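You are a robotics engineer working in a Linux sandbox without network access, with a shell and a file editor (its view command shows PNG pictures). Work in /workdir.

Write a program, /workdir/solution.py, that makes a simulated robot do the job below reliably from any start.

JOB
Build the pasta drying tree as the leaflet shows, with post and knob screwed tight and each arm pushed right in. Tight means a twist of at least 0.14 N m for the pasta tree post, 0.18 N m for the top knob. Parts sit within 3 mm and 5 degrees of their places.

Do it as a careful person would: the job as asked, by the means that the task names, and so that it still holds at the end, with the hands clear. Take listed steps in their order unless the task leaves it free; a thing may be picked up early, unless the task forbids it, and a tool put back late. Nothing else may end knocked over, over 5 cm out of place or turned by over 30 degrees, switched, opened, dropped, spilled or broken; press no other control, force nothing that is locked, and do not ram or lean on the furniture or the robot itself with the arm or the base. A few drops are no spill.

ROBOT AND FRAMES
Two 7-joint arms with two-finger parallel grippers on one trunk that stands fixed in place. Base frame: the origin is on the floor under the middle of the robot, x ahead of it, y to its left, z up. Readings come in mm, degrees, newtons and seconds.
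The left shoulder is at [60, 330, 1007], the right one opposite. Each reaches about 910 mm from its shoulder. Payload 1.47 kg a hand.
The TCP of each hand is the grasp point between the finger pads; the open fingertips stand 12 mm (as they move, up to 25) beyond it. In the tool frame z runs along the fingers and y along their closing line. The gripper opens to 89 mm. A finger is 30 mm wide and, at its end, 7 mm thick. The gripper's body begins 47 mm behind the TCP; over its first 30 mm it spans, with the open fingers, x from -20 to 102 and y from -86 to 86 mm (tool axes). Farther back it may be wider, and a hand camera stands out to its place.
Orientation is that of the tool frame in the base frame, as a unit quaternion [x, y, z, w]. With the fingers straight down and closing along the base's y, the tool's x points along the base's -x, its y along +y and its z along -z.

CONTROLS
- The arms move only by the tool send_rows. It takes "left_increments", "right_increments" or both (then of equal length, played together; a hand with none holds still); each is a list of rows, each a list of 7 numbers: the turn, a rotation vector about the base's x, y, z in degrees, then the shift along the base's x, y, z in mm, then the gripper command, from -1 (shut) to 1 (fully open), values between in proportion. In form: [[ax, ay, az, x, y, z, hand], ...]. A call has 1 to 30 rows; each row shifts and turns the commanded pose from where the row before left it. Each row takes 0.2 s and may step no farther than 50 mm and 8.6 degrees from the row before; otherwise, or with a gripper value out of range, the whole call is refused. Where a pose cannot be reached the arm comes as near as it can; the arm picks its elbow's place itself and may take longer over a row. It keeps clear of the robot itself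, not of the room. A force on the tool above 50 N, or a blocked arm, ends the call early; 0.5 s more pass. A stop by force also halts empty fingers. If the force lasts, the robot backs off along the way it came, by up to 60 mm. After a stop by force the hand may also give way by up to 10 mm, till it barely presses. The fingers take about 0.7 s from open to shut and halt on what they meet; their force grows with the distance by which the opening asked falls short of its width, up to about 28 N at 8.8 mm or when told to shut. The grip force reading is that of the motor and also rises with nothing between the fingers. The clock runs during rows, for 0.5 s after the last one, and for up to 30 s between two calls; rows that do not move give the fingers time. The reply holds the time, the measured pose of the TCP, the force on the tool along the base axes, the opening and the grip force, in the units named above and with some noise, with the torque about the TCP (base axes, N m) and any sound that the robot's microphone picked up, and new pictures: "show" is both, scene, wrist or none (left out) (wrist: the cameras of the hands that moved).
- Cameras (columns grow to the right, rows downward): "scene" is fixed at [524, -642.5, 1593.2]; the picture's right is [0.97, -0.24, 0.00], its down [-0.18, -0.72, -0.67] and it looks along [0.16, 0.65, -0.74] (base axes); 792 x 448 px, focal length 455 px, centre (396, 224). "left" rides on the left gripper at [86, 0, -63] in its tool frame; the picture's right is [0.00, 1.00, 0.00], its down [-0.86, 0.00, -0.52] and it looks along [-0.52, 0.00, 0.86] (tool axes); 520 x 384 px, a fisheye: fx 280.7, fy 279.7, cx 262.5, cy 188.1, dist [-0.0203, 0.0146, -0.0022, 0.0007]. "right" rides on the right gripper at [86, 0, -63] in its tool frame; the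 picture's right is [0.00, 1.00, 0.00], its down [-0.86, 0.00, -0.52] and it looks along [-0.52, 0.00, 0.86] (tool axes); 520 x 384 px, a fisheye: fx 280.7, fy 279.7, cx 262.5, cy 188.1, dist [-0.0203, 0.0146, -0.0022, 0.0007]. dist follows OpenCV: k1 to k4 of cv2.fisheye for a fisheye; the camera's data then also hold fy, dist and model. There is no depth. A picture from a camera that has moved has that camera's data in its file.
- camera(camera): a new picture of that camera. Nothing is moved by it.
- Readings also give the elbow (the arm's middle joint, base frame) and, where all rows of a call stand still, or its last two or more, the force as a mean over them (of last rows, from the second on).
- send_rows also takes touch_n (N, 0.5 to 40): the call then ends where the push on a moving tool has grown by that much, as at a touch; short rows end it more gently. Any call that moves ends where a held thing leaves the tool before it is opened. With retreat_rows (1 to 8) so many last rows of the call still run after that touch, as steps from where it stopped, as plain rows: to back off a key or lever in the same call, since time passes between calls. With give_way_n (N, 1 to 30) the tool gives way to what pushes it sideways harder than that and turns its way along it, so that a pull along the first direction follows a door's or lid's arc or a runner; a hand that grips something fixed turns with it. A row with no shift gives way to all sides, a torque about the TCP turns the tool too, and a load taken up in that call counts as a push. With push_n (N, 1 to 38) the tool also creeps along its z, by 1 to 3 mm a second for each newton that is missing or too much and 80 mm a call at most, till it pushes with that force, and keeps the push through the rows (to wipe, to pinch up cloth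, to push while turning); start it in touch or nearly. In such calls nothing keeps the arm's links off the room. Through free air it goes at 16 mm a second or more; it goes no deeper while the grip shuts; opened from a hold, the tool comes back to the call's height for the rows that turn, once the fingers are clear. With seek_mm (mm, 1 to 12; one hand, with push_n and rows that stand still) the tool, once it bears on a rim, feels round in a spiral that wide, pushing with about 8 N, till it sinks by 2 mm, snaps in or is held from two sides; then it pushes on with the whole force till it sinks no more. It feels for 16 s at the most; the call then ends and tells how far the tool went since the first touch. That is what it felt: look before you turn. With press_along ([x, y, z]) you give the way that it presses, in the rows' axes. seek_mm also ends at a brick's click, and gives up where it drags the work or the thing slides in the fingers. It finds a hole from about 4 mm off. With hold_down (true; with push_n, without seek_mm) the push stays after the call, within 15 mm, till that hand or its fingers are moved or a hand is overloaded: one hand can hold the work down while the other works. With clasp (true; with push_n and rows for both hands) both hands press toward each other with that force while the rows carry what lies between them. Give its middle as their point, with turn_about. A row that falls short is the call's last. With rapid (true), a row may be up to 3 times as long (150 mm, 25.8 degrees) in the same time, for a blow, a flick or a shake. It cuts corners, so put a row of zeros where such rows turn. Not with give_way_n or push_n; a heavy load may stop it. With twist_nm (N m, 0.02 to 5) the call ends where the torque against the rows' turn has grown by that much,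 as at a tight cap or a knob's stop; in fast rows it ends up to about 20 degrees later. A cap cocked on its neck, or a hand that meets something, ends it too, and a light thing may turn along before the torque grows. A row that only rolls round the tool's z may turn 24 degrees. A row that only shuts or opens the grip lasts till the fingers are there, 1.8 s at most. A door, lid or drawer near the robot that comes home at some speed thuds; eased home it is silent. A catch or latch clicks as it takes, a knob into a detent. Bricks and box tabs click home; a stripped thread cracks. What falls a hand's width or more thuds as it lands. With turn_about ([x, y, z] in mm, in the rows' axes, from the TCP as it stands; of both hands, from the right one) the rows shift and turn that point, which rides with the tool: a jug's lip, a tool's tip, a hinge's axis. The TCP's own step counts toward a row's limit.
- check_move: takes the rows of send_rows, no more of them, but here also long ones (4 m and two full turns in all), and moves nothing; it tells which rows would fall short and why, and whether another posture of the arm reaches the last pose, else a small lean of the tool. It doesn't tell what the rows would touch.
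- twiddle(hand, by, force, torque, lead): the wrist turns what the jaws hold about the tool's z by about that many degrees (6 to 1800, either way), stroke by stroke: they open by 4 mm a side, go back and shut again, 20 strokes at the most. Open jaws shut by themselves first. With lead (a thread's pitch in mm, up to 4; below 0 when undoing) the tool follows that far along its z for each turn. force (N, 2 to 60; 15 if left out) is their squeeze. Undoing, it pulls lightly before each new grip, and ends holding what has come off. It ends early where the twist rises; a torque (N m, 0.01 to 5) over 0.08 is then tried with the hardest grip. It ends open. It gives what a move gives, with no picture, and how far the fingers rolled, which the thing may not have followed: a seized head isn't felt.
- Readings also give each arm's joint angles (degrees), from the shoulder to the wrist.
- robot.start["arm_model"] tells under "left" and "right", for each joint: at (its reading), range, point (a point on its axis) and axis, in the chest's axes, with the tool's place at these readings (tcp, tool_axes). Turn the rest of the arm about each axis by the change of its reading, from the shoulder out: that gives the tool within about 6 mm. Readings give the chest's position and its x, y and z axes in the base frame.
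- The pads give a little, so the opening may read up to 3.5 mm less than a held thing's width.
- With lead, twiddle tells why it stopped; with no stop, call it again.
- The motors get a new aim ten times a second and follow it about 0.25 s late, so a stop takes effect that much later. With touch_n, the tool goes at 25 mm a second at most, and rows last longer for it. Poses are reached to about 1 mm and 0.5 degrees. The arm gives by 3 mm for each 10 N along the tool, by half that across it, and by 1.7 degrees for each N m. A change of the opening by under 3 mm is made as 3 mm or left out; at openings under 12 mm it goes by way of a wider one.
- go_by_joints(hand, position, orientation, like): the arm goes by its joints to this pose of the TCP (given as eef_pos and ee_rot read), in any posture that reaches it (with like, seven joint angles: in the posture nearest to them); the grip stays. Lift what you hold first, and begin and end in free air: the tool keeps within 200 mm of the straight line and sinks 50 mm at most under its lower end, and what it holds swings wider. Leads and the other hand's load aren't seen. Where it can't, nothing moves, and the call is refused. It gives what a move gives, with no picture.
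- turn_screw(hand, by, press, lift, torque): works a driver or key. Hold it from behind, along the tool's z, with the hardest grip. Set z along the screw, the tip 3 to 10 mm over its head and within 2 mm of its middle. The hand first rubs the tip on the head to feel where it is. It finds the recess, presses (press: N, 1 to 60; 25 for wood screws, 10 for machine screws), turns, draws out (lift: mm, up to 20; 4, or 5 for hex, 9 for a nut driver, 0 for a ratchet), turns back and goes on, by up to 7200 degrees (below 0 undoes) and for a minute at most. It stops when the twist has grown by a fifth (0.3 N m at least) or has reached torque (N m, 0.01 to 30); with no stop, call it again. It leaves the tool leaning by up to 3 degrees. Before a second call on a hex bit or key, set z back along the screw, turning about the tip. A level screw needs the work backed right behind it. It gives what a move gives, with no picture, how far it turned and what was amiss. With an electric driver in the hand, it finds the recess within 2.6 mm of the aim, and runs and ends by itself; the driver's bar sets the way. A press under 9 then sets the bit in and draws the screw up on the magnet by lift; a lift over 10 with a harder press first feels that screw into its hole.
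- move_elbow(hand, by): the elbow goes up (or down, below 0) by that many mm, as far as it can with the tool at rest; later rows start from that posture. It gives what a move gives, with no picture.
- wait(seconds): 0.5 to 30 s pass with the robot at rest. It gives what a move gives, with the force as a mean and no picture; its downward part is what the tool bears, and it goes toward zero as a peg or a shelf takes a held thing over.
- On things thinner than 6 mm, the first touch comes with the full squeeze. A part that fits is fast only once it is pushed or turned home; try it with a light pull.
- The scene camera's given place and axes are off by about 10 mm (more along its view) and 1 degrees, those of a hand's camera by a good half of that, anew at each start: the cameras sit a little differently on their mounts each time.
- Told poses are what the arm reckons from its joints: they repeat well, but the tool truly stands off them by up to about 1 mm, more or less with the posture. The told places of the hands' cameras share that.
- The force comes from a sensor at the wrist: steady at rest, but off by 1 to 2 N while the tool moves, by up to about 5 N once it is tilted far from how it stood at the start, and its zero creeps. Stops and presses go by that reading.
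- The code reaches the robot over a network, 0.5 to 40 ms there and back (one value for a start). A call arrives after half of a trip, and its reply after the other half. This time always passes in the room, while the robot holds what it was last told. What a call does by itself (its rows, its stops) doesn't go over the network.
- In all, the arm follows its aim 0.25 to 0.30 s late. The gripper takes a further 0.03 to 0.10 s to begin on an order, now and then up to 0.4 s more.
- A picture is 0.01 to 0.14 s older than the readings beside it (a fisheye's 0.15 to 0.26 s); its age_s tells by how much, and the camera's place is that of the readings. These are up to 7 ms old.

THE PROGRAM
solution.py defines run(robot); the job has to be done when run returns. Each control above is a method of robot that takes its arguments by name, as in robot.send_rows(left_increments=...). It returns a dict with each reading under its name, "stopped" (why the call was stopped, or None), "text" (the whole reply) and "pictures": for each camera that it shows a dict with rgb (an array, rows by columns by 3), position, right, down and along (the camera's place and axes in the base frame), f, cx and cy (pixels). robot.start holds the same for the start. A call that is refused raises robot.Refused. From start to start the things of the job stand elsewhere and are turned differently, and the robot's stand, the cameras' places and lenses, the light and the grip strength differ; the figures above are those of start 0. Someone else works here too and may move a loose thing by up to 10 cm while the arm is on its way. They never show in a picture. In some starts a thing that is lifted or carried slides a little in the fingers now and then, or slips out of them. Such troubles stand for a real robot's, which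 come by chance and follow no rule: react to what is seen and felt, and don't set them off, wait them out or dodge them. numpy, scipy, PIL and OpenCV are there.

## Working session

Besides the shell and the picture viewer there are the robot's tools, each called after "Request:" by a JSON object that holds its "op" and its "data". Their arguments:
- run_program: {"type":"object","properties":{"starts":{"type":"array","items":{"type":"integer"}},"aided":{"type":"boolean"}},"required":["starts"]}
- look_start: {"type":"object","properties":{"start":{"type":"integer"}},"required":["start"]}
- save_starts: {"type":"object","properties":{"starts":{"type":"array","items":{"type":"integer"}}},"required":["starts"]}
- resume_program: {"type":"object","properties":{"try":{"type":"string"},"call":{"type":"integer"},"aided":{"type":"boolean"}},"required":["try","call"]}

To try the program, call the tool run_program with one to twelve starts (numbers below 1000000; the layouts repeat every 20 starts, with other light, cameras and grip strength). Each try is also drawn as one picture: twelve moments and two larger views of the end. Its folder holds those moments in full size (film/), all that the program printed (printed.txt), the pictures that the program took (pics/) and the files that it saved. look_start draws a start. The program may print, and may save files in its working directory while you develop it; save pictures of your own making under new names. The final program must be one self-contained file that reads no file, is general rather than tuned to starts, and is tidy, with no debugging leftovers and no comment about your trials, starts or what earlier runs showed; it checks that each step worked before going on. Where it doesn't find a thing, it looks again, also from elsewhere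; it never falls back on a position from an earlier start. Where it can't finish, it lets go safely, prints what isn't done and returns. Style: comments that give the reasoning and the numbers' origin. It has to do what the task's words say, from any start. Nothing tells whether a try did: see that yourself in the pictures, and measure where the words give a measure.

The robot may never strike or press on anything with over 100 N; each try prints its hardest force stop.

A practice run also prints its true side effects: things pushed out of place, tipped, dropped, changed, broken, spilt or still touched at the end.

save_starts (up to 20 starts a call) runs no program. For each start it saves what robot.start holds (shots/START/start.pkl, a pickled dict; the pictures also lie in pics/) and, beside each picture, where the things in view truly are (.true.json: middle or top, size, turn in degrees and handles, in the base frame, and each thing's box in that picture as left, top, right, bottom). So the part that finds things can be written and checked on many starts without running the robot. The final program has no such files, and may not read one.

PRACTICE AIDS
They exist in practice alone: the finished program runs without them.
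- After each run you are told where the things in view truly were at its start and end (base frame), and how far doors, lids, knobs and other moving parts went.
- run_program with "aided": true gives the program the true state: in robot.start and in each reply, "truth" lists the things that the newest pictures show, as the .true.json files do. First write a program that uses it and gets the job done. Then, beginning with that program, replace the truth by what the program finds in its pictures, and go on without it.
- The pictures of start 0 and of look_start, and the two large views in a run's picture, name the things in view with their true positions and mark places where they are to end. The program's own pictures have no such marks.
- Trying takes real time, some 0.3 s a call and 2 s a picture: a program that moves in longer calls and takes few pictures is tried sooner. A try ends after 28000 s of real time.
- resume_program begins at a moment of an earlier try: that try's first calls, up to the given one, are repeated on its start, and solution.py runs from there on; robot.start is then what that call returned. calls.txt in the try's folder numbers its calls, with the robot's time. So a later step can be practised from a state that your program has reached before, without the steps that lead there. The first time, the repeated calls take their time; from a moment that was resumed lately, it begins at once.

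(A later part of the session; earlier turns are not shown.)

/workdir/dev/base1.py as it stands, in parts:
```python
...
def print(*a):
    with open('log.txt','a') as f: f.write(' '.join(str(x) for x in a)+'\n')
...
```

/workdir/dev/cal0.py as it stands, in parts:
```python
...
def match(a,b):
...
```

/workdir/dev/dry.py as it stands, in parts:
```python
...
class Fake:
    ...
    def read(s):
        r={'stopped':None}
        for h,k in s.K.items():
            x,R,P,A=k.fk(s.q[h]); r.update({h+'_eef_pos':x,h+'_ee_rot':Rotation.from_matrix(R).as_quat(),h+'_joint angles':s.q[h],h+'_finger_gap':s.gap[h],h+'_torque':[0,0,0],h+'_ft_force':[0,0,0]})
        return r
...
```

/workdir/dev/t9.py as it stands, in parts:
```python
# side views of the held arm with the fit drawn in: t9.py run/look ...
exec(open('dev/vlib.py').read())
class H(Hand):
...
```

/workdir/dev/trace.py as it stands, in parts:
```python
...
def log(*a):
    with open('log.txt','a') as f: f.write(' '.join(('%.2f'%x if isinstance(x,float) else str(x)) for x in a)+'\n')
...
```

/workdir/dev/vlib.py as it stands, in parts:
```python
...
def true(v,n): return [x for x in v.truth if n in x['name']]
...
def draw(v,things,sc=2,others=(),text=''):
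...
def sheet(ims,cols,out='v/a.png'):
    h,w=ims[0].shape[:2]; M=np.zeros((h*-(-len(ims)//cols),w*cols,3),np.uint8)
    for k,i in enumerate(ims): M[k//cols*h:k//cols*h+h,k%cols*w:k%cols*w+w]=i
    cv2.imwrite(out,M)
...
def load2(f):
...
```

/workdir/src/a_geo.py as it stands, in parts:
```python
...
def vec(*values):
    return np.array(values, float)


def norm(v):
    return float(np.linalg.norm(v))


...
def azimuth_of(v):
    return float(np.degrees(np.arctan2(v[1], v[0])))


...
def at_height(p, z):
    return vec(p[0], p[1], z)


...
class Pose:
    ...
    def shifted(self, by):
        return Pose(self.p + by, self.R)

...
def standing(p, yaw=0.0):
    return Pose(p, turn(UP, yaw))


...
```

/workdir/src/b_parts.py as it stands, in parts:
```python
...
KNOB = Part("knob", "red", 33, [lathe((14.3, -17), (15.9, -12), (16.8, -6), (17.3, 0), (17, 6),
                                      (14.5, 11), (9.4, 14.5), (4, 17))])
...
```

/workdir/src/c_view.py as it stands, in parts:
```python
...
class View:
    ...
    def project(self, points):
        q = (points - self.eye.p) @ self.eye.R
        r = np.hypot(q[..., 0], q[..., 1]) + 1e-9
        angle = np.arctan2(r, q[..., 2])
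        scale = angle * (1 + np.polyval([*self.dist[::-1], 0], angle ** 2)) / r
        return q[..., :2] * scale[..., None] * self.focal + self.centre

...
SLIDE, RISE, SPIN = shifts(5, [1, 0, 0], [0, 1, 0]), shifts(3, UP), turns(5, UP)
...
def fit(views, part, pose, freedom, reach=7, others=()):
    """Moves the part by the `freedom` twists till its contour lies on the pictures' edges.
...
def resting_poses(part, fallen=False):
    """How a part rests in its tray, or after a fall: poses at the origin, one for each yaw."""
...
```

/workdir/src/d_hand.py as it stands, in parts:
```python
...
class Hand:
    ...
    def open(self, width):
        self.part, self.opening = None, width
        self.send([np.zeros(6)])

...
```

Request:
{"op": "run_program", "data": {"starts": [0,1,2,3,4,5,6,7,8,9,10,11], "aided": true}}

```text
start 0: the program ran to its end; ended at 338 s after 269 calls; force stops 0; side effects: none; picture: runs/040_start0/film.png
truly, at the start (base frame, mm): pasta tree foot middle [699.0, 87.0, 761.0], turned -164.0 degrees; six-sided hub middle [596.0, -115.0, 757.0], turned -89.0 degrees; long drying arm middle [678.0, 526.0, 761.0], turned -1.0 degrees; long drying arm middle [677.0, 491.0, 761.0], turned -1.0 degrees; long drying arm middle [676.0, 456.0, 761.0], turned -1.0 degrees; long drying arm middle [676.0, 421.0, 761.0], turned -1.0 degrees; long drying arm middle [675.0, 386.0, 761.0], turned -1.0 degrees; long drying arm middle [674.0, 351.0, 761.0], turned -1.0 degrees; square hub middle [696.0, -113.0, 757.0], turned -89.0 degrees; short drying arm middle [632.0, -210.0, 761.0], turned 1.0 degrees; short drying arm middle [633.0, -245.0, 761.0], turned 1.0 degrees; short drying arm middle [634.0, -280.0, 761.0],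 turned 1.0 degrees; short drying arm middle [634.0, -315.0, 761.0], turned 1.0 degrees; spacer sleeve middle [791.0, -112.0, 766.0], turned -89.0 degrees; pasta tree post middle [673.0, 304.0, 766.0], turned -91.0 degrees; top knob middle [792.0, -202.0, 761.0], turned -89.0 degrees
truly, at the end (base frame, mm): pasta tree foot middle [699.0, 87.0, 761.0], turned -164.0 degrees; six-sided hub middle [599.0, -116.0, 757.0], turned -89.0 degrees; long drying arm middle [678.0, 526.0, 761.0], turned -1.0 degrees; long drying arm middle [677.0, 491.0, 761.0], turned -1.0 degrees; long drying arm middle [676.0, 456.0, 761.0], turned -1.0 degrees; long drying arm middle [676.0, 421.0, 761.0], turned -1.0 degrees; long drying arm middle [663.0, 421.0, 771.0], turned 37.0 degrees; long drying arm middle [673.0, 343.0, 756.0], turned -8.0 degrees; square hub middle [694.0, -112.0, 757.0], turned -90.0 degrees; short drying arm middle [624.0, -196.0, 758.0], turned 20.0 degrees; short drying arm middle [633.0, -245.0, 761.0], turned 1.0 degrees; short drying arm middle [634.0, -280.0, 761.0], turned 1.0 degrees; short drying arm middle [634.0, -315.0, 761.0], turned 1.0 degrees; spacer sleeve middle [817.0, -84.0, 757.0], turned -58.0 degrees; pasta tree post middle [673.0, 305.0, 766.0], turned -92.0 degrees; top knob middle [777.0, -229.0, 760.0], turned -27.0 degrees

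start 1: the program ran to its end; ended at 335 s after 259 calls; force stops 0; side effects: none; picture: runs/040_start1/film.png
truly, at the start (base frame, mm): pasta tree foot middle [724.0, 62.0, 761.0], turned -99.0 degrees; six-sided hub middle [646.0, -181.0, 757.0], turned -90.0 degrees; long drying arm middle [744.0, 474.0, 761.0], turned -2.0 degrees; long drying arm middle [743.0, 439.0, 761.0], turned -2.0 degrees; long drying arm middle [741.0, 404.0, 761.0], turned -2.0 degrees; long drying arm middle [740.0, 369.0, 761.0], turned -2.0 degrees; long drying arm middle [739.0, 334.0, 761.0], turned -2.0 degrees; long drying arm middle [738.0, 299.0, 761.0], turned -2.0 degrees; square hub middle [746.0, -180.0, 757.0], turned -90.0 degrees; short drying arm middle [682.0, -276.0, 761.0], turned 0.0 degrees; short drying arm middle [682.0, -311.0, 761.0], turned 0.0 degrees; short drying arm middle [683.0, -346.0, 761.0], turned 0.0 degrees; short drying arm middle [683.0, -381.0, 761.0], turned 0.0 degrees; spacer sleeve middle [841.0, -179.0, 766.0], turned -90.0 degrees; pasta tree post middle [736.0, 253.0, 766.0], turned -92.0 degrees; top knob middle [842.0, -269.0, 761.0], turned -90.0 degrees
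truly, at the end (base frame, mm): pasta tree foot middle [724.0, 62.0, 761.0], turned -99.0 degrees; six-sided hub middle [650.0, -180.0, 757.0], turned -93.0 degrees; long drying arm middle [744.0, 474.0, 761.0], turned -2.0 degrees; long drying arm middle [743.0, 439.0, 761.0], turned -2.0 degrees; long drying arm middle [741.0, 404.0, 761.0], turned -2.0 degrees; long drying arm middle [740.0, 369.0, 761.0], turned -2.0 degrees; long drying arm middle [739.0, 334.0, 761.0], turned -2.0 degrees; long drying arm middle [739.0, 299.0, 761.0], turned -2.0 degrees; square hub middle [747.0, -180.0, 757.0], turned -90.0 degrees; short drying arm middle [683.0, -283.0, 762.0], turned -9.0 degrees; short drying arm middle [682.0, -310.0, 761.0], turned 1.0 degrees; short drying arm middle [677.0, -339.0, 762.0], turned 9.0 degrees; short drying arm middle [683.0, -381.0, 761.0], turned 0.0 degrees; spacer sleeve middle [873.0, -149.0, 757.0], turned -62.0 degrees; pasta tree post middle [738.0, 253.0, 766.0], turned -92.0 degrees; top knob middle [841.0, -268.0, 761.0], turned -89.0 degrees

start 2: the program ran to its end; ended at 357 s after 269 calls; force stops 0; side effects: none; picture: runs/040_start2/film.png
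truly, at the start (base frame, mm): pasta tree foot middle [689.0, 38.0, 761.0], turned -92.0 degrees; six-sided hub middle [595.0, -165.0, 757.0], turned -90.0 degrees; long drying arm middle [679.0, 480.0, 761.0], turned 4.0 degrees; long drying arm middle [682.0, 445.0, 761.0], turned 4.0 degrees; long drying arm middle [685.0, 410.0, 761.0], turned 4.0 degrees; long drying arm middle [687.0, 375.0, 761.0], turned 4.0 degrees; long drying arm middle [690.0, 341.0, 761.0], turned 4.0 degrees; long drying arm middle [692.0, 306.0, 761.0], turned 4.0 degrees; square hub middle [695.0, -165.0, 757.0], turned -90.0 degrees; short drying arm middle [630.0, -261.0, 761.0], turned 0.0 degrees; short drying arm middle [630.0, -296.0, 761.0], turned 0.0 degrees; short drying arm middle [630.0, -331.0, 761.0], turned 0.0 degrees; short drying arm middle [630.0, -366.0, 761.0], turned 0.0 degrees; spacer sleeve middle [790.0, -165.0, 766.0], turned -90.0 degrees; pasta tree post middle [696.0, 260.0, 766.0], turned -86.0 degrees; top knob middle [790.0, -255.0, 761.0], turned -90.0 degrees
truly, at the end (base frame, mm): pasta tree foot middle [689.0, 38.0, 761.0], turned -92.0 degrees; six-sided hub middle [608.0, -150.0, 757.0], turned -70.0 degrees; long drying arm middle [679.0, 481.0, 761.0], turned 4.0 degrees; long drying arm middle [682.0, 446.0, 761.0], turned 4.0 degrees; long drying arm middle [685.0, 411.0, 761.0], turned 4.0 degrees; long drying arm middle [687.0, 377.0, 761.0], turned 4.0 degrees; long drying arm middle [692.0, 333.0, 761.0], turned 11.0 degrees; long drying arm middle [692.0, 299.0, 756.0], turned -2.0 degrees; square hub middle [695.0, -165.0, 757.0], turned -91.0 degrees; short drying arm middle [630.0, -266.0, 763.0], turned -7.0 degrees;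 short drying arm middle [630.0, -296.0, 761.0], turned 0.0 degrees; short drying arm middle [631.0, -331.0, 761.0], turned 0.0 degrees; short drying arm middle [630.0, -366.0, 761.0], turned 0.0 degrees; spacer sleeve middle [749.0, -175.0, 757.0], turned -60.0 degrees; pasta tree post middle [693.0, 262.0, 766.0], turned -86.0 degrees; top knob middle [788.0, -256.0, 761.0], turned -94.0 degrees

start 3: the program ran to its end; ended at 323 s after 247 calls; force stops 0; side effects: none; picture: runs/040_start3/film.png
truly, at the start (base frame, mm): pasta tree foot middle [691.0, 39.0, 761.0], turned 16.0 degrees; six-sided hub middle [589.0, -173.0, 757.0], turned -87.0 degrees; long drying arm middle [687.0, 485.0, 761.0], turned -1.0 degrees; long drying arm middle [686.0, 450.0, 761.0], turned -1.0 degrees; long drying arm middle [686.0, 415.0, 761.0], turned -1.0 degrees; long drying arm middle [685.0, 380.0, 761.0], turned -1.0 degrees; long drying arm middle [685.0, 345.0, 761.0], turned -1.0 degrees; long drying arm middle [684.0, 310.0, 761.0], turned -1.0 degrees; square hub middle [689.0, -167.0, 757.0], turned -87.0 degrees; short drying arm middle [630.0, -266.0, 761.0], turned 3.0 degrees; short drying arm middle [632.0, -301.0, 761.0], turned 3.0 degrees; short drying arm middle [634.0, -336.0, 761.0], turned 3.0 degrees; short drying arm middle [636.0, -371.0, 761.0], turned 3.0 degrees; spacer sleeve middle [784.0, -161.0, 766.0], turned -87.0 degrees; pasta tree post middle [683.0, 264.0, 766.0], turned -91.0 degrees; top knob middle [789.0, -251.0, 761.0], turned -87.0 degrees
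truly, at the end (base frame, mm): pasta tree foot middle [691.0, 39.0, 761.0], turned 16.0 degrees; six-sided hub middle [600.0, -173.0, 757.0], turned -89.0 degrees; long drying arm middle [686.0, 485.0, 761.0], turned -1.0 degrees; long drying arm middle [686.0, 450.0, 761.0], turned -1.0 degrees; long drying arm middle [685.0, 415.0, 761.0], turned -1.0 degrees; long drying arm middle [685.0, 380.0, 761.0], turned -1.0 degrees; long drying arm middle [684.0, 345.0, 761.0], turned -1.0 degrees; long drying arm middle [667.0, 316.0, 761.0], turned 6.0 degrees; square hub middle [689.0, -167.0, 757.0], turned -87.0 degrees; short drying arm middle [627.0, -256.0, 757.0], turned 15.0 degrees; short drying arm middle [632.0, -301.0, 761.0], turned 3.0 degrees; short drying arm middle [634.0, -336.0, 761.0], turned 3.0 degrees; short drying arm middle [636.0, -371.0, 761.0], turned 3.0 degrees; spacer sleeve middle [783.0, -161.0, 766.0], turned -95.0 degrees; pasta tree post middle [683.0, 264.0, 766.0], turned -91.0 degrees; top knob middle [791.0, -252.0, 761.0], turned -91.0 degrees

start 4: the program ran to its end; ended at 342 s after 270 calls; force stops 0; side effects: none; picture: runs/040_start4/film.png
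truly, at the start (base frame, mm): pasta tree foot middle [705.0, 92.0, 761.0], turned -74.0 degrees; six-sided hub middle [592.0, -128.0, 757.0], turned -89.0 degrees; long drying arm middle [680.0, 542.0, 761.0], turned 1.0 degrees; long drying arm middle [680.0, 507.0, 761.0], turned 1.0 degrees; long drying arm middle [681.0, 472.0, 761.0], turned 1.0 degrees; long drying arm middle [681.0, 437.0, 761.0], turned 1.0 degrees; long drying arm middle [682.0, 402.0, 761.0], turned 1.0 degrees; long drying arm middle [683.0, 367.0, 761.0], turned 1.0 degrees; square hub middle [692.0, -127.0, 757.0], turned -89.0 degrees; short drying arm middle [628.0, -224.0, 761.0], turned 1.0 degrees; short drying arm middle [628.0, -259.0, 761.0], turned 1.0 degrees; short drying arm middle [628.0, -294.0, 761.0], turned 1.0 degrees; short drying arm middle [629.0, -329.0, 761.0], turned 1.0 degrees; spacer sleeve middle [787.0, -126.0, 766.0], turned -89.0 degrees; pasta tree post middle [683.0, 321.0, 766.0], turned -89.0 degrees; top knob middle [788.0, -216.0, 761.0], turned -89.0 degrees
truly, at the end (base frame, mm): pasta tree foot middle [705.0, 92.0, 761.0], turned -74.0 degrees; six-sided hub middle [597.0, -129.0, 757.0], turned -89.0 degrees; long drying arm middle [680.0, 542.0, 761.0], turned 1.0 degrees; long drying arm middle [680.0, 507.0, 761.0], turned 1.0 degrees; long drying arm middle [681.0, 472.0, 761.0], turned 1.0 degrees; long drying arm middle [682.0, 437.0, 761.0], turned 1.0 degrees; long drying arm middle [682.0, 402.0, 761.0], turned 1.0 degrees; long drying arm middle [670.0, 373.0, 761.0], turned 8.0 degrees; square hub middle [693.0, -127.0, 757.0], turned -90.0 degrees; short drying arm middle [593.0, -224.0, 759.0], turned -2.0 degrees; short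 drying arm middle [628.0, -259.0, 761.0], turned 1.0 degrees; short drying arm middle [629.0, -294.0, 761.0], turned 1.0 degrees; short drying arm middle [629.0, -329.0, 761.0], turned 1.0 degrees; spacer sleeve middle [788.0, -127.0, 766.0], turned -93.0 degrees; pasta tree post middle [683.0, 321.0, 766.0], turned -89.0 degrees; top knob middle [755.0, -236.0, 760.0], turned -84.0 degrees

start 5: the program ran to its end; ended at 328 s after 251 calls; force stops 0; side effects: none; picture: runs/040_start5/film.png
truly, at the start (base frame, mm): pasta tree foot middle [648.0, 33.0, 761.0], turned -95.0 degrees; six-sided hub middle [586.0, -176.0, 757.0], turned -90.0 degrees; long drying arm middle [686.0, 462.0, 761.0], turned 1.0 degrees; long drying arm middle [686.0, 427.0, 761.0], turned 1.0 degrees; long drying arm middle [687.0, 392.0, 761.0], turned 1.0 degrees; long drying arm middle [687.0, 357.0, 761.0], turned 1.0 degrees; long drying arm middle [688.0, 322.0, 761.0], turned 1.0 degrees; long drying arm middle [689.0, 287.0, 761.0], turned 1.0 degrees; square hub middle [686.0, -175.0, 757.0], turned -90.0 degrees; short drying arm middle [622.0, -271.0, 761.0], turned 0.0 degrees; short drying arm middle [622.0, -306.0, 761.0], turned 0.0 degrees; short drying arm middle [622.0, -341.0, 761.0], turned 0.0 degrees; short drying arm middle [623.0, -376.0, 761.0], turned 0.0 degrees; spacer sleeve middle [781.0, -174.0, 766.0], turned -90.0 degrees; pasta tree post middle [689.0, 241.0, 766.0], turned -89.0 degrees; top knob middle [782.0, -264.0, 761.0], turned -90.0 degrees
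truly, at the end (base frame, mm): pasta tree foot middle [648.0, 33.0, 761.0], turned -95.0 degrees; six-sided hub middle [639.0, -189.0, 772.0], turned -89.0 degrees; long drying arm middle [686.0, 463.0, 761.0], turned 1.0 degrees; long drying arm middle [686.0, 428.0, 761.0], turned 1.0 degrees; long drying arm middle [687.0, 393.0, 761.0], turned 1.0 degrees; long drying arm middle [687.0, 358.0, 761.0], turned 1.0 degrees; long drying arm middle [688.0, 323.0, 761.0], turned 1.0 degrees; long drying arm middle [684.0, 290.0, 763.0], turned 4.0 degrees; square hub middle [685.0, -174.0, 757.0], turned -87.0 degrees; short drying arm middle [614.0, -256.0, 749.0], turned 0.0 degrees; short drying arm middle [619.0, -303.0, 764.0], turned 4.0 degrees; short drying arm middle [622.0, -341.0, 761.0], turned 0.0 degrees; short drying arm middle [623.0, -376.0, 761.0], turned 0.0 degrees; spacer sleeve middle [761.0, -141.0, 763.0], turned -129.0 degrees; pasta tree post middle [690.0, 242.0, 766.0], turned -89.0 degrees; top knob middle [781.0, -265.0, 761.0], turned -96.0 degrees

start 6: the program ran to its end; ended at 332 s after 258 calls; force stops 0; side effects: none; picture: runs/040_start6/film.png
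truly, at the start (base frame, mm): pasta tree foot middle [733.0, -90.0, 761.0], turned -91.0 degrees; six-sided hub middle [652.0, -266.0, 757.0], turned -90.0 degrees; long drying arm middle [735.0, 389.0, 761.0], turned 2.0 degrees; long drying arm middle [736.0, 354.0, 761.0], turned 2.0 degrees; long drying arm middle [737.0, 319.0, 761.0], turned 2.0 degrees; long drying arm middle [739.0, 284.0, 761.0], turned 2.0 degrees; long drying arm middle [740.0, 249.0, 761.0], turned 2.0 degrees; long drying arm middle [741.0, 214.0, 761.0], turned 2.0 degrees; square hub middle [752.0, -265.0, 757.0], turned -90.0 degrees; short drying arm middle [687.0, -361.0, 761.0], turned 0.0 degrees; short drying arm middle [687.0, -396.0, 761.0], turned 0.0 degrees; short drying arm middle [687.0, -431.0, 761.0], turned 0.0 degrees; short drying arm middle [687.0, -466.0, 761.0], turned 0.0 degrees; spacer sleeve middle [847.0, -265.0, 766.0], turned -90.0 degrees; pasta tree post middle [742.0, 168.0, 766.0], turned -88.0 degrees; top knob middle [847.0, -355.0, 761.0], turned -90.0 degrees
truly, at the end (base frame, mm): pasta tree foot middle [733.0, -90.0, 761.0], turned -91.0 degrees; six-sided hub middle [661.0, -269.0, 757.0], turned -91.0 degrees; long drying arm middle [735.0, 390.0, 761.0], turned 2.0 degrees; long drying arm middle [736.0, 355.0, 761.0], turned 2.0 degrees; long drying arm middle [737.0, 320.0, 761.0], turned 2.0 degrees; long drying arm middle [739.0, 285.0, 761.0], turned 2.0 degrees; long drying arm middle [740.0, 250.0, 761.0], turned 2.0 degrees; long drying arm middle [740.0, 214.0, 761.0], turned 2.0 degrees; square hub middle [751.0, -265.0, 757.0], turned -90.0 degrees; short drying arm middle [659.0, -361.0, 759.0], turned 2.0 degrees; short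 drying arm middle [687.0, -397.0, 761.0], turned 0.0 degrees; short drying arm middle [687.0, -432.0, 761.0], turned 0.0 degrees; short drying arm middle [688.0, -467.0, 761.0], turned 0.0 degrees; spacer sleeve middle [847.0, -265.0, 766.0], turned -100.0 degrees; pasta tree post middle [742.0, 170.0, 766.0], turned -88.0 degrees; top knob middle [843.0, -358.0, 761.0], turned -92.0 degrees

start 7: the program ran to its end; ended at 342 s after 267 calls; force stops 0; side effects: none; picture: runs/040_start7/film.png
truly, at the start (base frame, mm): pasta tree foot middle [681.0, -13.0, 761.0], turned -21.0 degrees; six-sided hub middle [588.0, -231.0, 757.0], turned -89.0 degrees; long drying arm middle [673.0, 425.0, 761.0], turned 0.0 degrees; long drying arm middle [673.0, 390.0, 761.0], turned 0.0 degrees; long drying arm middle [673.0, 355.0, 761.0], turned 0.0 degrees; long drying arm middle [673.0, 320.0, 761.0], turned 0.0 degrees; long drying arm middle [673.0, 285.0, 761.0], turned 0.0 degrees; long drying arm middle [672.0, 250.0, 761.0], turned 0.0 degrees; square hub middle [688.0, -230.0, 757.0], turned -89.0 degrees; short drying arm middle [624.0, -326.0, 761.0], turned 1.0 degrees; short drying arm middle [624.0, -361.0, 761.0], turned 1.0 degrees; short drying arm middle [624.0, -396.0, 761.0], turned 1.0 degrees; short drying arm middle [625.0, -431.0, 761.0], turned 1.0 degrees; spacer sleeve middle [783.0, -229.0, 766.0], turned -89.0 degrees; pasta tree post middle [672.0, 204.0, 766.0], turned -90.0 degrees; top knob middle [784.0, -319.0, 761.0], turned -89.0 degrees
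truly, at the end (base frame, mm): pasta tree foot middle [681.0, -13.0, 761.0], turned -21.0 degrees; six-sided hub middle [564.0, -302.0, 768.0], turned 69.0 degrees; long drying arm middle [673.0, 425.0, 761.0], turned 0.0 degrees; long drying arm middle [673.0, 390.0, 761.0], turned 0.0 degrees; long drying arm middle [673.0, 355.0, 761.0], turned 0.0 degrees; long drying arm middle [673.0, 320.0, 761.0], turned 0.0 degrees; long drying arm middle [673.0, 285.0, 761.0], turned 0.0 degrees; long drying arm middle [673.0, 241.0, 756.0], turned -7.0 degrees; square hub middle [689.0, -230.0, 757.0], turned -90.0 degrees; short drying arm middle [614.0, -343.0, 761.0], turned -1.0 degrees; short drying arm middle [624.0, -362.0, 761.0], turned 1.0 degrees; short drying arm middle [619.0, -396.0, 761.0], turned 1.0 degrees; short drying arm middle [625.0, -432.0, 761.0], turned 1.0 degrees; spacer sleeve middle [781.0, -232.0, 766.0], turned -92.0 degrees; pasta tree post middle [672.0, 204.0, 766.0], turned -90.0 degrees; top knob middle [783.0, -318.0, 761.0], turned -89.0 degrees

start 8: the program ran to its end; ended at 337 s after 261 calls; force stops 0; side effects: none; picture: runs/040_start8/film.png
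truly, at the start (base frame, mm): pasta tree foot middle [641.0, 103.0, 761.0], turned 57.0 degrees; six-sided hub middle [586.0, -128.0, 757.0], turned -87.0 degrees; long drying arm middle [670.0, 540.0, 761.0], turned 3.0 degrees; long drying arm middle [672.0, 505.0, 761.0], turned 3.0 degrees; long drying arm middle [674.0, 470.0, 761.0], turned 3.0 degrees; long drying arm middle [676.0, 435.0, 761.0], turned 3.0 degrees; long drying arm middle [678.0, 400.0, 761.0], turned 3.0 degrees; long drying arm middle [680.0, 365.0, 761.0], turned 3.0 degrees; square hub middle [686.0, -124.0, 757.0], turned -87.0 degrees; short drying arm middle [625.0, -222.0, 761.0], turned 3.0 degrees; short drying arm middle [627.0, -257.0, 761.0], turned 3.0 degrees; short drying arm middle [629.0, -292.0, 761.0], turned 3.0 degrees; short drying arm middle [630.0, -327.0, 761.0], turned 3.0 degrees; spacer sleeve middle [781.0, -119.0, 766.0], turned -87.0 degrees; pasta tree post middle [683.0, 319.0, 766.0], turned -86.0 degrees; top knob middle [785.0, -209.0, 761.0], turned -87.0 degrees
truly, at the end (base frame, mm): pasta tree foot middle [641.0, 103.0, 761.0], turned 57.0 degrees; six-sided hub middle [590.0, -126.0, 757.0], turned -88.0 degrees; long drying arm middle [670.0, 540.0, 761.0], turned 3.0 degrees; long drying arm middle [672.0, 505.0, 761.0], turned 3.0 degrees; long drying arm middle [674.0, 470.0, 761.0], turned 3.0 degrees; long drying arm middle [676.0, 435.0, 761.0], turned 3.0 degrees; long drying arm middle [680.0, 393.0, 761.0], turned 10.0 degrees; long drying arm middle [678.0, 358.0, 756.0], turned -3.0 degrees; square hub middle [685.0, -122.0, 757.0], turned -88.0 degrees; short drying arm middle [617.0, -220.0, 761.0], turned 3.0 degrees; short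 drying arm middle [627.0, -256.0, 761.0], turned 2.0 degrees; short drying arm middle [628.0, -291.0, 761.0], turned 2.0 degrees; short drying arm middle [630.0, -326.0, 761.0], turned 2.0 degrees; spacer sleeve middle [816.0, -171.0, 766.0], turned -83.0 degrees; pasta tree post middle [682.0, 320.0, 766.0], turned -86.0 degrees; top knob middle [783.0, -209.0, 761.0], turned -88.0 degrees

start 9: the program ran to its end; ended at 357 s after 269 calls; force stops 0; side effects: none; picture: runs/040_start9/film.png
truly, at the start (base frame, mm): pasta tree foot middle [716.0, 64.0, 761.0], turned -102.0 degrees; six-sided hub middle [632.0, -170.0, 757.0], turned -88.0 degrees; long drying arm middle [735.0, 463.0, 761.0], turned 0.0 degrees; long drying arm middle [736.0, 428.0, 761.0], turned 0.0 degrees; long drying arm middle [736.0, 393.0, 761.0], turned 0.0 degrees; long drying arm middle [736.0, 358.0, 761.0], turned 0.0 degrees; long drying arm middle [736.0, 323.0, 761.0], turned 0.0 degrees; long drying arm middle [736.0, 288.0, 761.0], turned 0.0 degrees; square hub middle [732.0, -166.0, 757.0], turned -88.0 degrees; short drying arm middle [670.0, -264.0, 761.0], turned 2.0 degrees; short drying arm middle [671.0, -299.0, 761.0], turned 2.0 degrees; short drying arm middle [673.0, -334.0, 761.0], turned 2.0 degrees; short drying arm middle [674.0, -369.0, 761.0], turned 2.0 degrees; spacer sleeve middle [827.0, -163.0, 766.0], turned -88.0 degrees; pasta tree post middle [737.0, 241.0, 766.0], turned -90.0 degrees; top knob middle [830.0, -253.0, 761.0], turned -88.0 degrees
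truly, at the end (base frame, mm): pasta tree foot middle [716.0, 64.0, 761.0], turned -102.0 degrees; six-sided hub middle [637.0, -170.0, 757.0], turned -88.0 degrees; long drying arm middle [736.0, 462.0, 761.0], turned 0.0 degrees; long drying arm middle [736.0, 427.0, 761.0], turned 0.0 degrees; long drying arm middle [736.0, 392.0, 761.0], turned 0.0 degrees; long drying arm middle [736.0, 357.0, 761.0], turned 0.0 degrees; long drying arm middle [736.0, 322.0, 761.0], turned 0.0 degrees; long drying arm middle [738.0, 273.0, 757.0], turned 12.0 degrees; square hub middle [732.0, -166.0, 757.0], turned -88.0 degrees; short drying arm middle [649.0, -265.0, 761.0], turned 2.0 degrees; short drying arm middle [671.0, -299.0, 761.0], turned 2.0 degrees; short drying arm middle [673.0, -334.0, 761.0], turned 2.0 degrees; short drying arm middle [674.0, -369.0, 761.0], turned 2.0 degrees; spacer sleeve middle [795.0, -183.0, 757.0], turned -59.0 degrees; pasta tree post middle [733.0, 236.0, 770.0], turned -89.0 degrees; top knob middle [781.0, -152.0, 761.0], turned -82.0 degrees

start 10: the program ran to its end; ended at 334 s after 258 calls; force stops 0; side effects: none; picture: runs/040_start10/film.png
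truly, at the start (base frame, mm): pasta tree foot middle [667.0, 53.0, 761.0], turned 169.0 degrees; six-sided hub middle [598.0, -159.0, 757.0], turned -93.0 degrees; long drying arm middle [685.0, 480.0, 761.0], turned -1.0 degrees; long drying arm middle [685.0, 445.0, 761.0], turned -1.0 degrees; long drying arm middle [685.0, 410.0, 761.0], turned -1.0 degrees; long drying arm middle [684.0, 375.0, 761.0], turned -1.0 degrees; long drying arm middle [684.0, 340.0, 761.0], turned -1.0 degrees; long drying arm middle [684.0, 305.0, 761.0], turned -1.0 degrees; square hub middle [698.0, -165.0, 757.0], turned -93.0 degrees; short drying arm middle [627.0, -256.0, 761.0], turned -3.0 degrees; short drying arm middle [625.0, -291.0, 761.0], turned -3.0 degrees; short drying arm middle [623.0, -326.0, 761.0], turned -3.0 degrees; short drying arm middle [621.0, -361.0, 761.0], turned -3.0 degrees; spacer sleeve middle [793.0, -170.0, 766.0], turned -93.0 degrees; pasta tree post middle [683.0, 259.0, 766.0], turned -91.0 degrees; top knob middle [787.0, -260.0, 761.0], turned -93.0 degrees
truly, at the end (base frame, mm): pasta tree foot middle [667.0, 53.0, 761.0], turned 169.0 degrees; six-sided hub middle [600.0, -159.0, 757.0], turned -93.0 degrees; long drying arm middle [685.0, 480.0, 761.0], turned -1.0 degrees; long drying arm middle [685.0, 445.0, 761.0], turned -1.0 degrees; long drying arm middle [685.0, 410.0, 761.0], turned -1.0 degrees; long drying arm middle [684.0, 375.0, 761.0], turned -1.0 degrees; long drying arm middle [684.0, 340.0, 761.0], turned -1.0 degrees; long drying arm middle [683.0, 312.0, 761.0], turned 6.0 degrees; square hub middle [759.0, -161.0, 757.0], turned -90.0 degrees; short drying arm middle [615.0, -255.0, 761.0], turned -3.0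 degrees; short drying arm middle [625.0, -291.0, 761.0], turned -4.0 degrees; short drying arm middle [623.0, -326.0, 761.0], turned -4.0 degrees; short drying arm middle [621.0, -361.0, 761.0], turned -4.0 degrees; spacer sleeve middle [831.0, -166.0, 757.0], turned -95.0 degrees; pasta tree post middle [683.0, 260.0, 766.0], turned -91.0 degrees; top knob middle [775.0, -226.0, 760.0], turned -162.0 degrees

start 11: the program ran to its end; ended at 346 s after 264 calls; force stops 0; side effects: none; picture: runs/040_start11/film.png
truly, at the start (base frame, mm): pasta tree foot middle [666.0, 52.0, 761.0], turned 95.0 degrees; six-sided hub middle [596.0, -164.0, 757.0], turned -91.0 degrees; long drying arm middle [676.0, 485.0, 761.0], turned 0.0 degrees; long drying arm middle [676.0, 450.0, 761.0], turned 0.0 degrees; long drying arm middle [676.0, 415.0, 761.0], turned 0.0 degrees; long drying arm middle [676.0, 380.0, 761.0], turned 0.0 degrees; long drying arm middle [676.0, 345.0, 761.0], turned 0.0 degrees; long drying arm middle [676.0, 310.0, 761.0], turned 0.0 degrees; square hub middle [696.0, -166.0, 757.0], turned -91.0 degrees; short drying arm middle [629.0, -260.0, 761.0], turned -1.0 degrees; short drying arm middle [628.0, -295.0, 761.0], turned -1.0 degrees; short drying arm middle [627.0, -330.0, 761.0], turned -1.0 degrees; short drying arm middle [626.0, -365.0, 761.0], turned -1.0 degrees; spacer sleeve middle [791.0, -168.0, 766.0], turned -91.0 degrees; pasta tree post middle [676.0, 264.0, 766.0], turned -90.0 degrees; top knob middle [789.0, -258.0, 761.0], turned -91.0 degrees
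truly, at the end (base frame, mm): pasta tree foot middle [666.0, 52.0, 761.0], turned 95.0 degrees; six-sided hub middle [600.0, -164.0, 757.0], turned -93.0 degrees; long drying arm middle [676.0, 485.0, 761.0], turned 0.0 degrees; long drying arm middle [676.0, 450.0, 761.0], turned 0.0 degrees; long drying arm middle [676.0, 415.0, 761.0], turned 0.0 degrees; long drying arm middle [676.0, 380.0, 761.0], turned 0.0 degrees; long drying arm middle [676.0, 345.0, 761.0], turned 0.0 degrees; long drying arm middle [668.0, 314.0, 763.0], turned -10.0 degrees; square hub middle [695.0, -171.0, 757.0], turned -91.0 degrees; short drying arm middle [637.0, -269.0, 762.0], turned -10.0 degrees; short drying arm middle [628.0, -295.0, 761.0], turned -2.0 degrees; short drying arm middle [617.0, -326.0, 763.0], turned 4.0 degrees; short drying arm middle [626.0, -366.0, 761.0], turned -1.0 degrees; spacer sleeve middle [791.0, -171.0, 766.0], turned -97.0 degrees; pasta tree post middle [676.0, 265.0, 766.0], turned -90.0 degrees; top knob middle [744.0, -326.0, 760.0], turned -33.0 degrees
```

```bash
cd /workdir && python - <<'EOF'
import re,glob,numpy as np
for s in range(12):
    out=[]
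    for l in open(f'runs/040_start{s}/log.txt'):
        if l.startswith('DROP') or 'SETBACK' in l:
            m=re.match(r'DROP (.*) h(\d+) (\d+)_\S+ from \[(.*?)\] to \(\[(.*?)\], (\S+), (\S+), \[(.*?)\]\) call (\d+)',l)
            if not m: out.append(l.strip()[:30]); continue
            a=np.array(m[4].split(),float); b=np.array(m[5].split(','),float)
            n={'short arm':'S','long arm':'L','six-sided hub':'hex','square hub':'sq'}.get(m[1],m[1])
            out.append('%s h%s #%d d%d z%d y%d t%s'%(n,m[2],int(m[3]),np.linalg.norm((a-b)[:2]),b[2],float(m[6]),m[7]))
    print(s,' | '.join(out))
EOF
```

```text
0 S h121 #13 d7 z764 y8 t80 | knob h65 #17 d31 z760 y-27 t90 | spacer h70 #21 d38 z757 y-58 t90 | sq h28 #25 d1 z757 y-90 t0 | SETBACK the right hand fell sh | SETBACK the right hand fell sh | hex h59 #28 d3 z757 y-89 t0 | S h115 #32 d10 z758 y20 t46 | L h114 #36 d7 z756 y-8 t12 | post h38 #40 d2 z766 y-92 t90 | L h131 #44 d37 z771 y37 t124
1 S h38 #13 d6 z762 y-9 t101 | knob h39 #17 d1 z761 y-89 t0 | spacer h131 #21 d44 z757 y-62 t90 | sq h64 #25 d0 z757 y-90 t0 | hex h114 #28 d3 z757 y-93 t0 | S h81 #32 d9 z762 y9 t147 | L h44 #36 d1 z761 y-2 t11 | post h80 #40 d3 z766 y-92 t90 | L h89 #44 d1 z761 y-2 t11
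2 S h33 #13 d5 z763 y-7 t78 | knob h68 #17 d1 z761 y-94 t0 | spacer h82 #21 d42 z757 y-59 t90 | sq h137 #25 d0 z757 y-91 t0 | hex h150 #28 d19 z757 y-70 t0 | S h76 #32 d65 z763 y-7 t78 | L h109 #36 d8 z756 y-3 t168 | post h92 #40 d2 z766 y-86 t90 | L h32 #44 d42 z756 y-2 t162
3 S h101 #13 d35 z761 y3 t11 | knob h103 #17 d2 z761 y-91 t0 | spacer h17 #21 d1 z766 y-95 t0 | sq h111 #24 d0 z757 y-87 t0 | SETBACK the right hand met som | S h124 #29 d9 z757 y15 t96 | L h167 #33 d15 z761 y-1 t11 | post h107 #37 d1 z766 y-91 t90 | L h108 #40 d7 z761 y6 t146
4 S h125 #13 d13 z763 y6 t11 | knob h104 #17 d37 z760 y-84 t90 | spacer h24 #21 d1 z766 y-93 t0 | sq h122 #25 d1 z757 y-90 t0 | hex h71 #29 d5 z757 y-89 t0 | S h125 #33 d23 z759 y-2 t35 | L h146 #37 d10 z761 y1 t11 | post h165 #41 d1 z766 y-89 t90 | L h44 #45 d6 z761 y8 t56
5 S h159 #13 d61 z749 y-1 t55 | knob h111 #17 d0 z761 y-96 t0 | spacer h72 #20 d38 z763 y-129 t76 | sq h82 #24 d1 z757 y-88 t0 | hex h83 #27 d54 z772 y-89 t90 | SETBACK the right hand fell sh | S h60 #31 d50 z749 y0 t119 | L h147 #35 d5 z761 y1 t11 | post h165 #39 d1 z766 y-89 t90 | L h134 #43 d3 z763 y4 t146
6 S h147 #13 d4 z761 y0 t172 | knob h146 #17 d4 z761 y-92 t0 | spacer h79 #21 d0 z766 y-100 t0 | sq h109 #24 d0 z757 y-90 t0 | hex h138 #27 d10 z757 y-91 t0 | S h156 #31 d24 z759 y2 t166 | L h27 #35 d70 z761 y2 t11 | post h16 #39 d1 z766 y-88 t90 | L h21 #43 d71 z761 y2 t11
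7 S h155 #13 d19 z761 y-1 t79 | knob h121 #17 d1 z761 y-89 t0 | spacer h16 #20 d3 z766 y-92 t0 | sq h117 #24 d2 z757 y-90 t0 | hex h131 #28 d74 z768 y69 t154 | S h76 #32 d5 z761 y1 t11 | L h33 #36 d1 z761 y-1 t48 | post h58 #40 d1 z766 y-90 t90 | L h45 #43 d8 z756 y-7 t162
8 S h156 #13 d12 z761 y3 t11 | knob h45 #17 d2 z761 y-88 t0 | spacer h20 #21 d4 z766 y-88 t0 | sq h49 #25 d1 z757 y-88 t0 | hex h106 #28 d3 z757 y-88 t0 | S h83 #32 d4 z761 y3 t11 | L h121 #36 d9 z756 y-3 t146 | post h122 #40 d1 z766 y-86 t90 | L h62 #43 d43 z756 y-3 t151
9 S h61 #13 d5 z761 y2 t11 | knob h153 #17 d111 z761 y-82 t0 | spacer h31 #21 d37 z757 y-59 t90 | sq h37 #25 d0 z757 y-88 t0 | hex h67 #28 d5 z757 y-88 t0 | S h150 #32 d16 z761 y2 t11 | L h61 #36 d176 z761 y0 t11 | post h147 #40 d5 z770 y-89 t87 | L h94 #44 d13 z757 y12 t71
10 S h109 #13 d11 z761 y-3 t11 | knob h67 #17 d35 z760 y-162 t90 | spacer h42 #21 d38 z757 y-95 t90 | DROP missed | hex h22 #27 d2 z757 y-93 t0 | S h40 #31 d71 z761 y-4 t11 | L h123 #35 d1 z761 y0 t56 | post h95 #38 d1 z766 y-91 t90 | L h55 #42 d8 z761 y6 t56
11 S h150 #13 d12 z762 y-10 t11 | knob h161 #17 d79 z760 y-33 t90 | spacer h33 #21 d2 z766 y-98 t0 | sq h90 #25 d3 z757 y-91 t0 | hex h94 #29 d4 z757 y-93 t0 | S h103 #33 d10 z763 y4 t11 | L h150 #37 d6 z761 y0 t11 | post h37 #41 d1 z766 y-90 t90 | L h149 #44 d4 z763 y-10 t115
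```

```bash
cd /workdir && cat > dev/crop.py <<'EOF'
# crop.py cols size run/num:key ... : crops round the true place of that kind of part
exec(open('dev/vlib.py').read())
ims=[]; n=int(sys.argv[2])
for a in sys.argv[3:]:
    f,k=a.split(':'); v=load2('runs/'+f); c=np.mean([x['centre'] for x in v.truth if k in x['name'] and x['centre'][2]<800 and 'tray' not in x['name']],0); u=np.int32(v.project(c))
    im=cv2.resize(cv2.getRectSubPix(v.rgb[...,::-1].copy(),(n,n),(float(u[0]),float(u[1]))),(300,300),interpolation=cv2.INTER_CUBIC)
    cv2.putText(im,f[9:],(4,16),0,0.55,(0,255,255),1); ims.append(im)
sheet(ims,int(sys.argv[1]))
EOF
python dev/crop.py 5 220 040_start0/032:short 040_start0/044:long 040_start1/032:short 040_start2/044:long 040_start4/033:short 040_start5/031:short 040_start7/013:short 040_start7/028:six 040_start9/044:long 040_start11/033:short 040_start11/044:long 040_start10/042:long 040_start5/027:six 040_start3/029:short 040_start9/040:long
```

```text
(no output)
```

View /workdir/v/a.png

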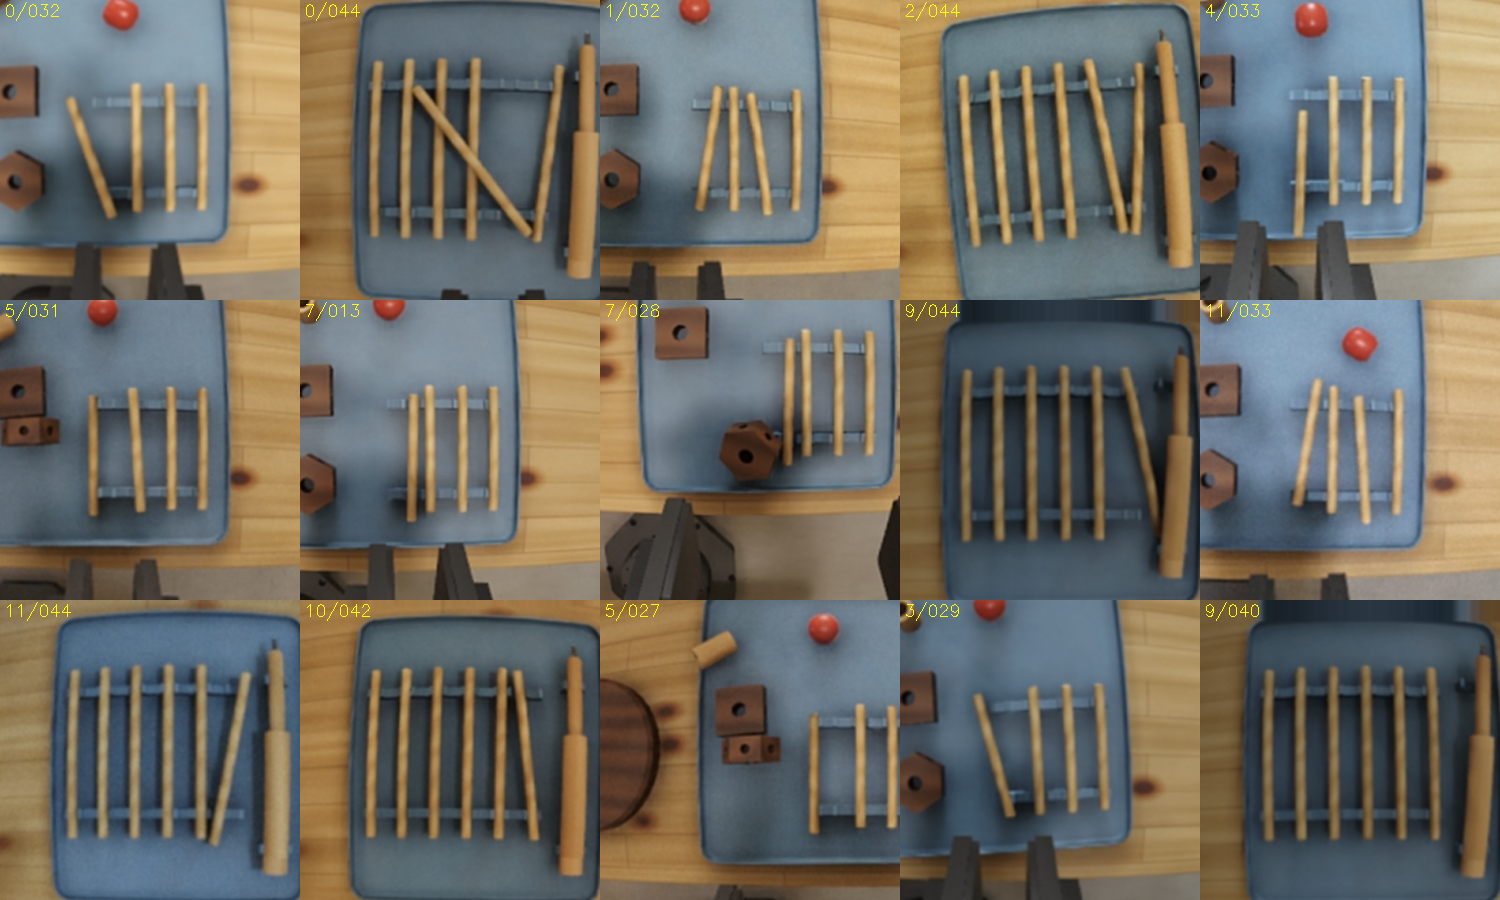

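```bash
cd /workdir && for s in 0 3 5; do grep -B3 -m1 SETBACK runs/040_start$s/log.txt | cut -c1-210; done; cat > dev/t11.py <<'EOF'
exec(open('dev/vlib.py').read())
ims=[]
for f in ('040_start0/018','040_start4/018','040_start10/018','040_start11/018','039_start17/048','039_start17/050','039_start17/054','039_start17/056'):
    v=load2('runs/'+f); x=true(v,'knob')[0]; c=vec(*x['centre'])
    R=[fit([v],KNOB,p.shifted(at_height(c,0)),SLIDE+SPIN,7) for p in resting_poses(KNOB,True)]
    R.sort(key=lambda r:-r[1]); st=fit([v],KNOB,standing(at_height(c,761)),SLIDE,7)
    print(f,x['yaw'],'stand %.2f'%st[1],[(int(azimuth_of(p.axis)),round(s,2)) for p,s in R[:9]],R[0][0].p-c)
    u=np.int32(v.project(c)*4); ims.append(draw(v,[(KNOB,R[0][0])],4)[u[1]-170:u[1]+170,u[0]-170:u[0]+170])
sheet(ims,4)
EOF
python dev/t11.py
```

```text
   TRUE foot [699  87 761] y-164 t0;
DROP square hub h28 025_drop from [ 695.5 -113.2  757. ] to ([694.0, -112.0, 757.0], -90.0, 0, [744.0, 770.0]) call 138
   drop.move r t174 [ 645.  -171.1 1036.4] az9.0 F [ 0.4 -0.1  0.3] Tz-0.02 g74.2 J 27 59 -72 27 -115 -87 171  right hand out of reach, approached as far as the arm can: row 3 (row 3: the arm is stretched; shor
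SETBACK the right hand fell short of its aim
   drop.move r t189 [ 589.1 -172.   773.2] az3.3 F [-1.1 -0.5  1. ] Tz0.05 g80.3 J 74 62 -56 139 -5 -48 60 
   drop.shut_on r t190 [ 589.2 -172.2  773.2] az3.2 F [-1.3 -0.4  1. ] Tz0.04 g56.0 J 74 62 -56 139 -5 -48 60 
   drop.shift r t192 [ 589.3 -173.2  861.3] az3.2 F [-1.  -0.2  0.8] Tz0.01 g0.0 J 82 45 -68 144 -15 -39 56 STOP stopped in row 6 (right hand): the held thing left the tool;
SETBACK the right hand met something on its way
   TRUE foot [648  33 761] y-95 t0;
   drop.move r t197 [ 639.  -189.1 1000.9] az13.7 F [ 1.3 -0.2  0.4] Tz0.02 g75.9 J 41 55 -77 58 -114 -78 150 
   rise.move r t199 [ 638.  -189.5 1059.2] az13.5 F [ 0.7  0.  -0.3] Tz0.01 g75.9 J 28 59 -86 31 -103 -92 161  right hand out of reach, approached as far as the arm can: row 3 (row 3: joint 6 at its end (1 is a
SETBACK the right hand fell short of its aim
040_start0/018 -27.0 stand 0.57 [(-119, 0.72), (-121, 0.7), (-121, 0.7), (-121, 0.68), (-114, 0.68), (62, 0.55), (61, 0.55), (62, 0.55), (62, 0.55)] [-0.04 -1.26  0.5 ]
040_start4/018 -84.0 stand 0.61 [(-179, 0.64), (-178, 0.63), (-179, 0.63), (-171, 0.59), (5, 0.58), (-170, 0.57), (5, 0.57), (3, 0.57), (5, 0.56)] [-0.94  0.48  0.5 ]
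040_start10/018 -162.0 stand 0.53 [(104, 0.77), (107, 0.66), (106, 0.65), (106, 0.65), (106, 0.65), (-168, 0.57), (-164, 0.55), (-165, 0.54), (-166, 0.54)] [-0.2   0.86  0.5 ]
040_start11/018 -33.0 stand 0.49 [(57, 0.83), (55, 0.81), (54, 0.79), (56, 0.77), (55, 0.76), (-124, 0.52), (-123, 0.52), (-122, 0.52), (-123, 0.51)] [0.09 0.04 0.5 ]
039_start17/048 136.0 stand 0.44 [(46, 0.79), (44, 0.78), (44, 0.78), (45, 0.77), (44, 0.77), (-133, 0.53), (-133, 0.53), (-133, 0.52), (-130, 0.51)] [0.47 1.33 0.5 ]
039_start17/050 136.0 stand 0.45 [(45, 0.79), (46, 0.78), (46, 0.78), (46, 0.77), (48, 0.77), (-132, 0.57), (-133, 0.55), (-133, 0.53), (-133, 0.52)] [0.03 1.31 0.5 ]
039_start17/054 136.0 stand 0.42 [(46, 0.78), (47, 0.78), (44, 0.77), (45, 0.77), (46, 0.77), (-132, 0.59), (-134, 0.59), (-133, 0.57), (-134, 0.57)] [0.43 1.21 0.5 ]
039_start17/056 136.0 stand 0.46 [(46, 0.73), (45, 0.73), (45, 0.73), (45, 0.72), (45, 0.72), (-133, 0.51), (-133, 0.51), (-132, 0.51), (136, 0.44)] [0.5  1.18 0.5 ]
```

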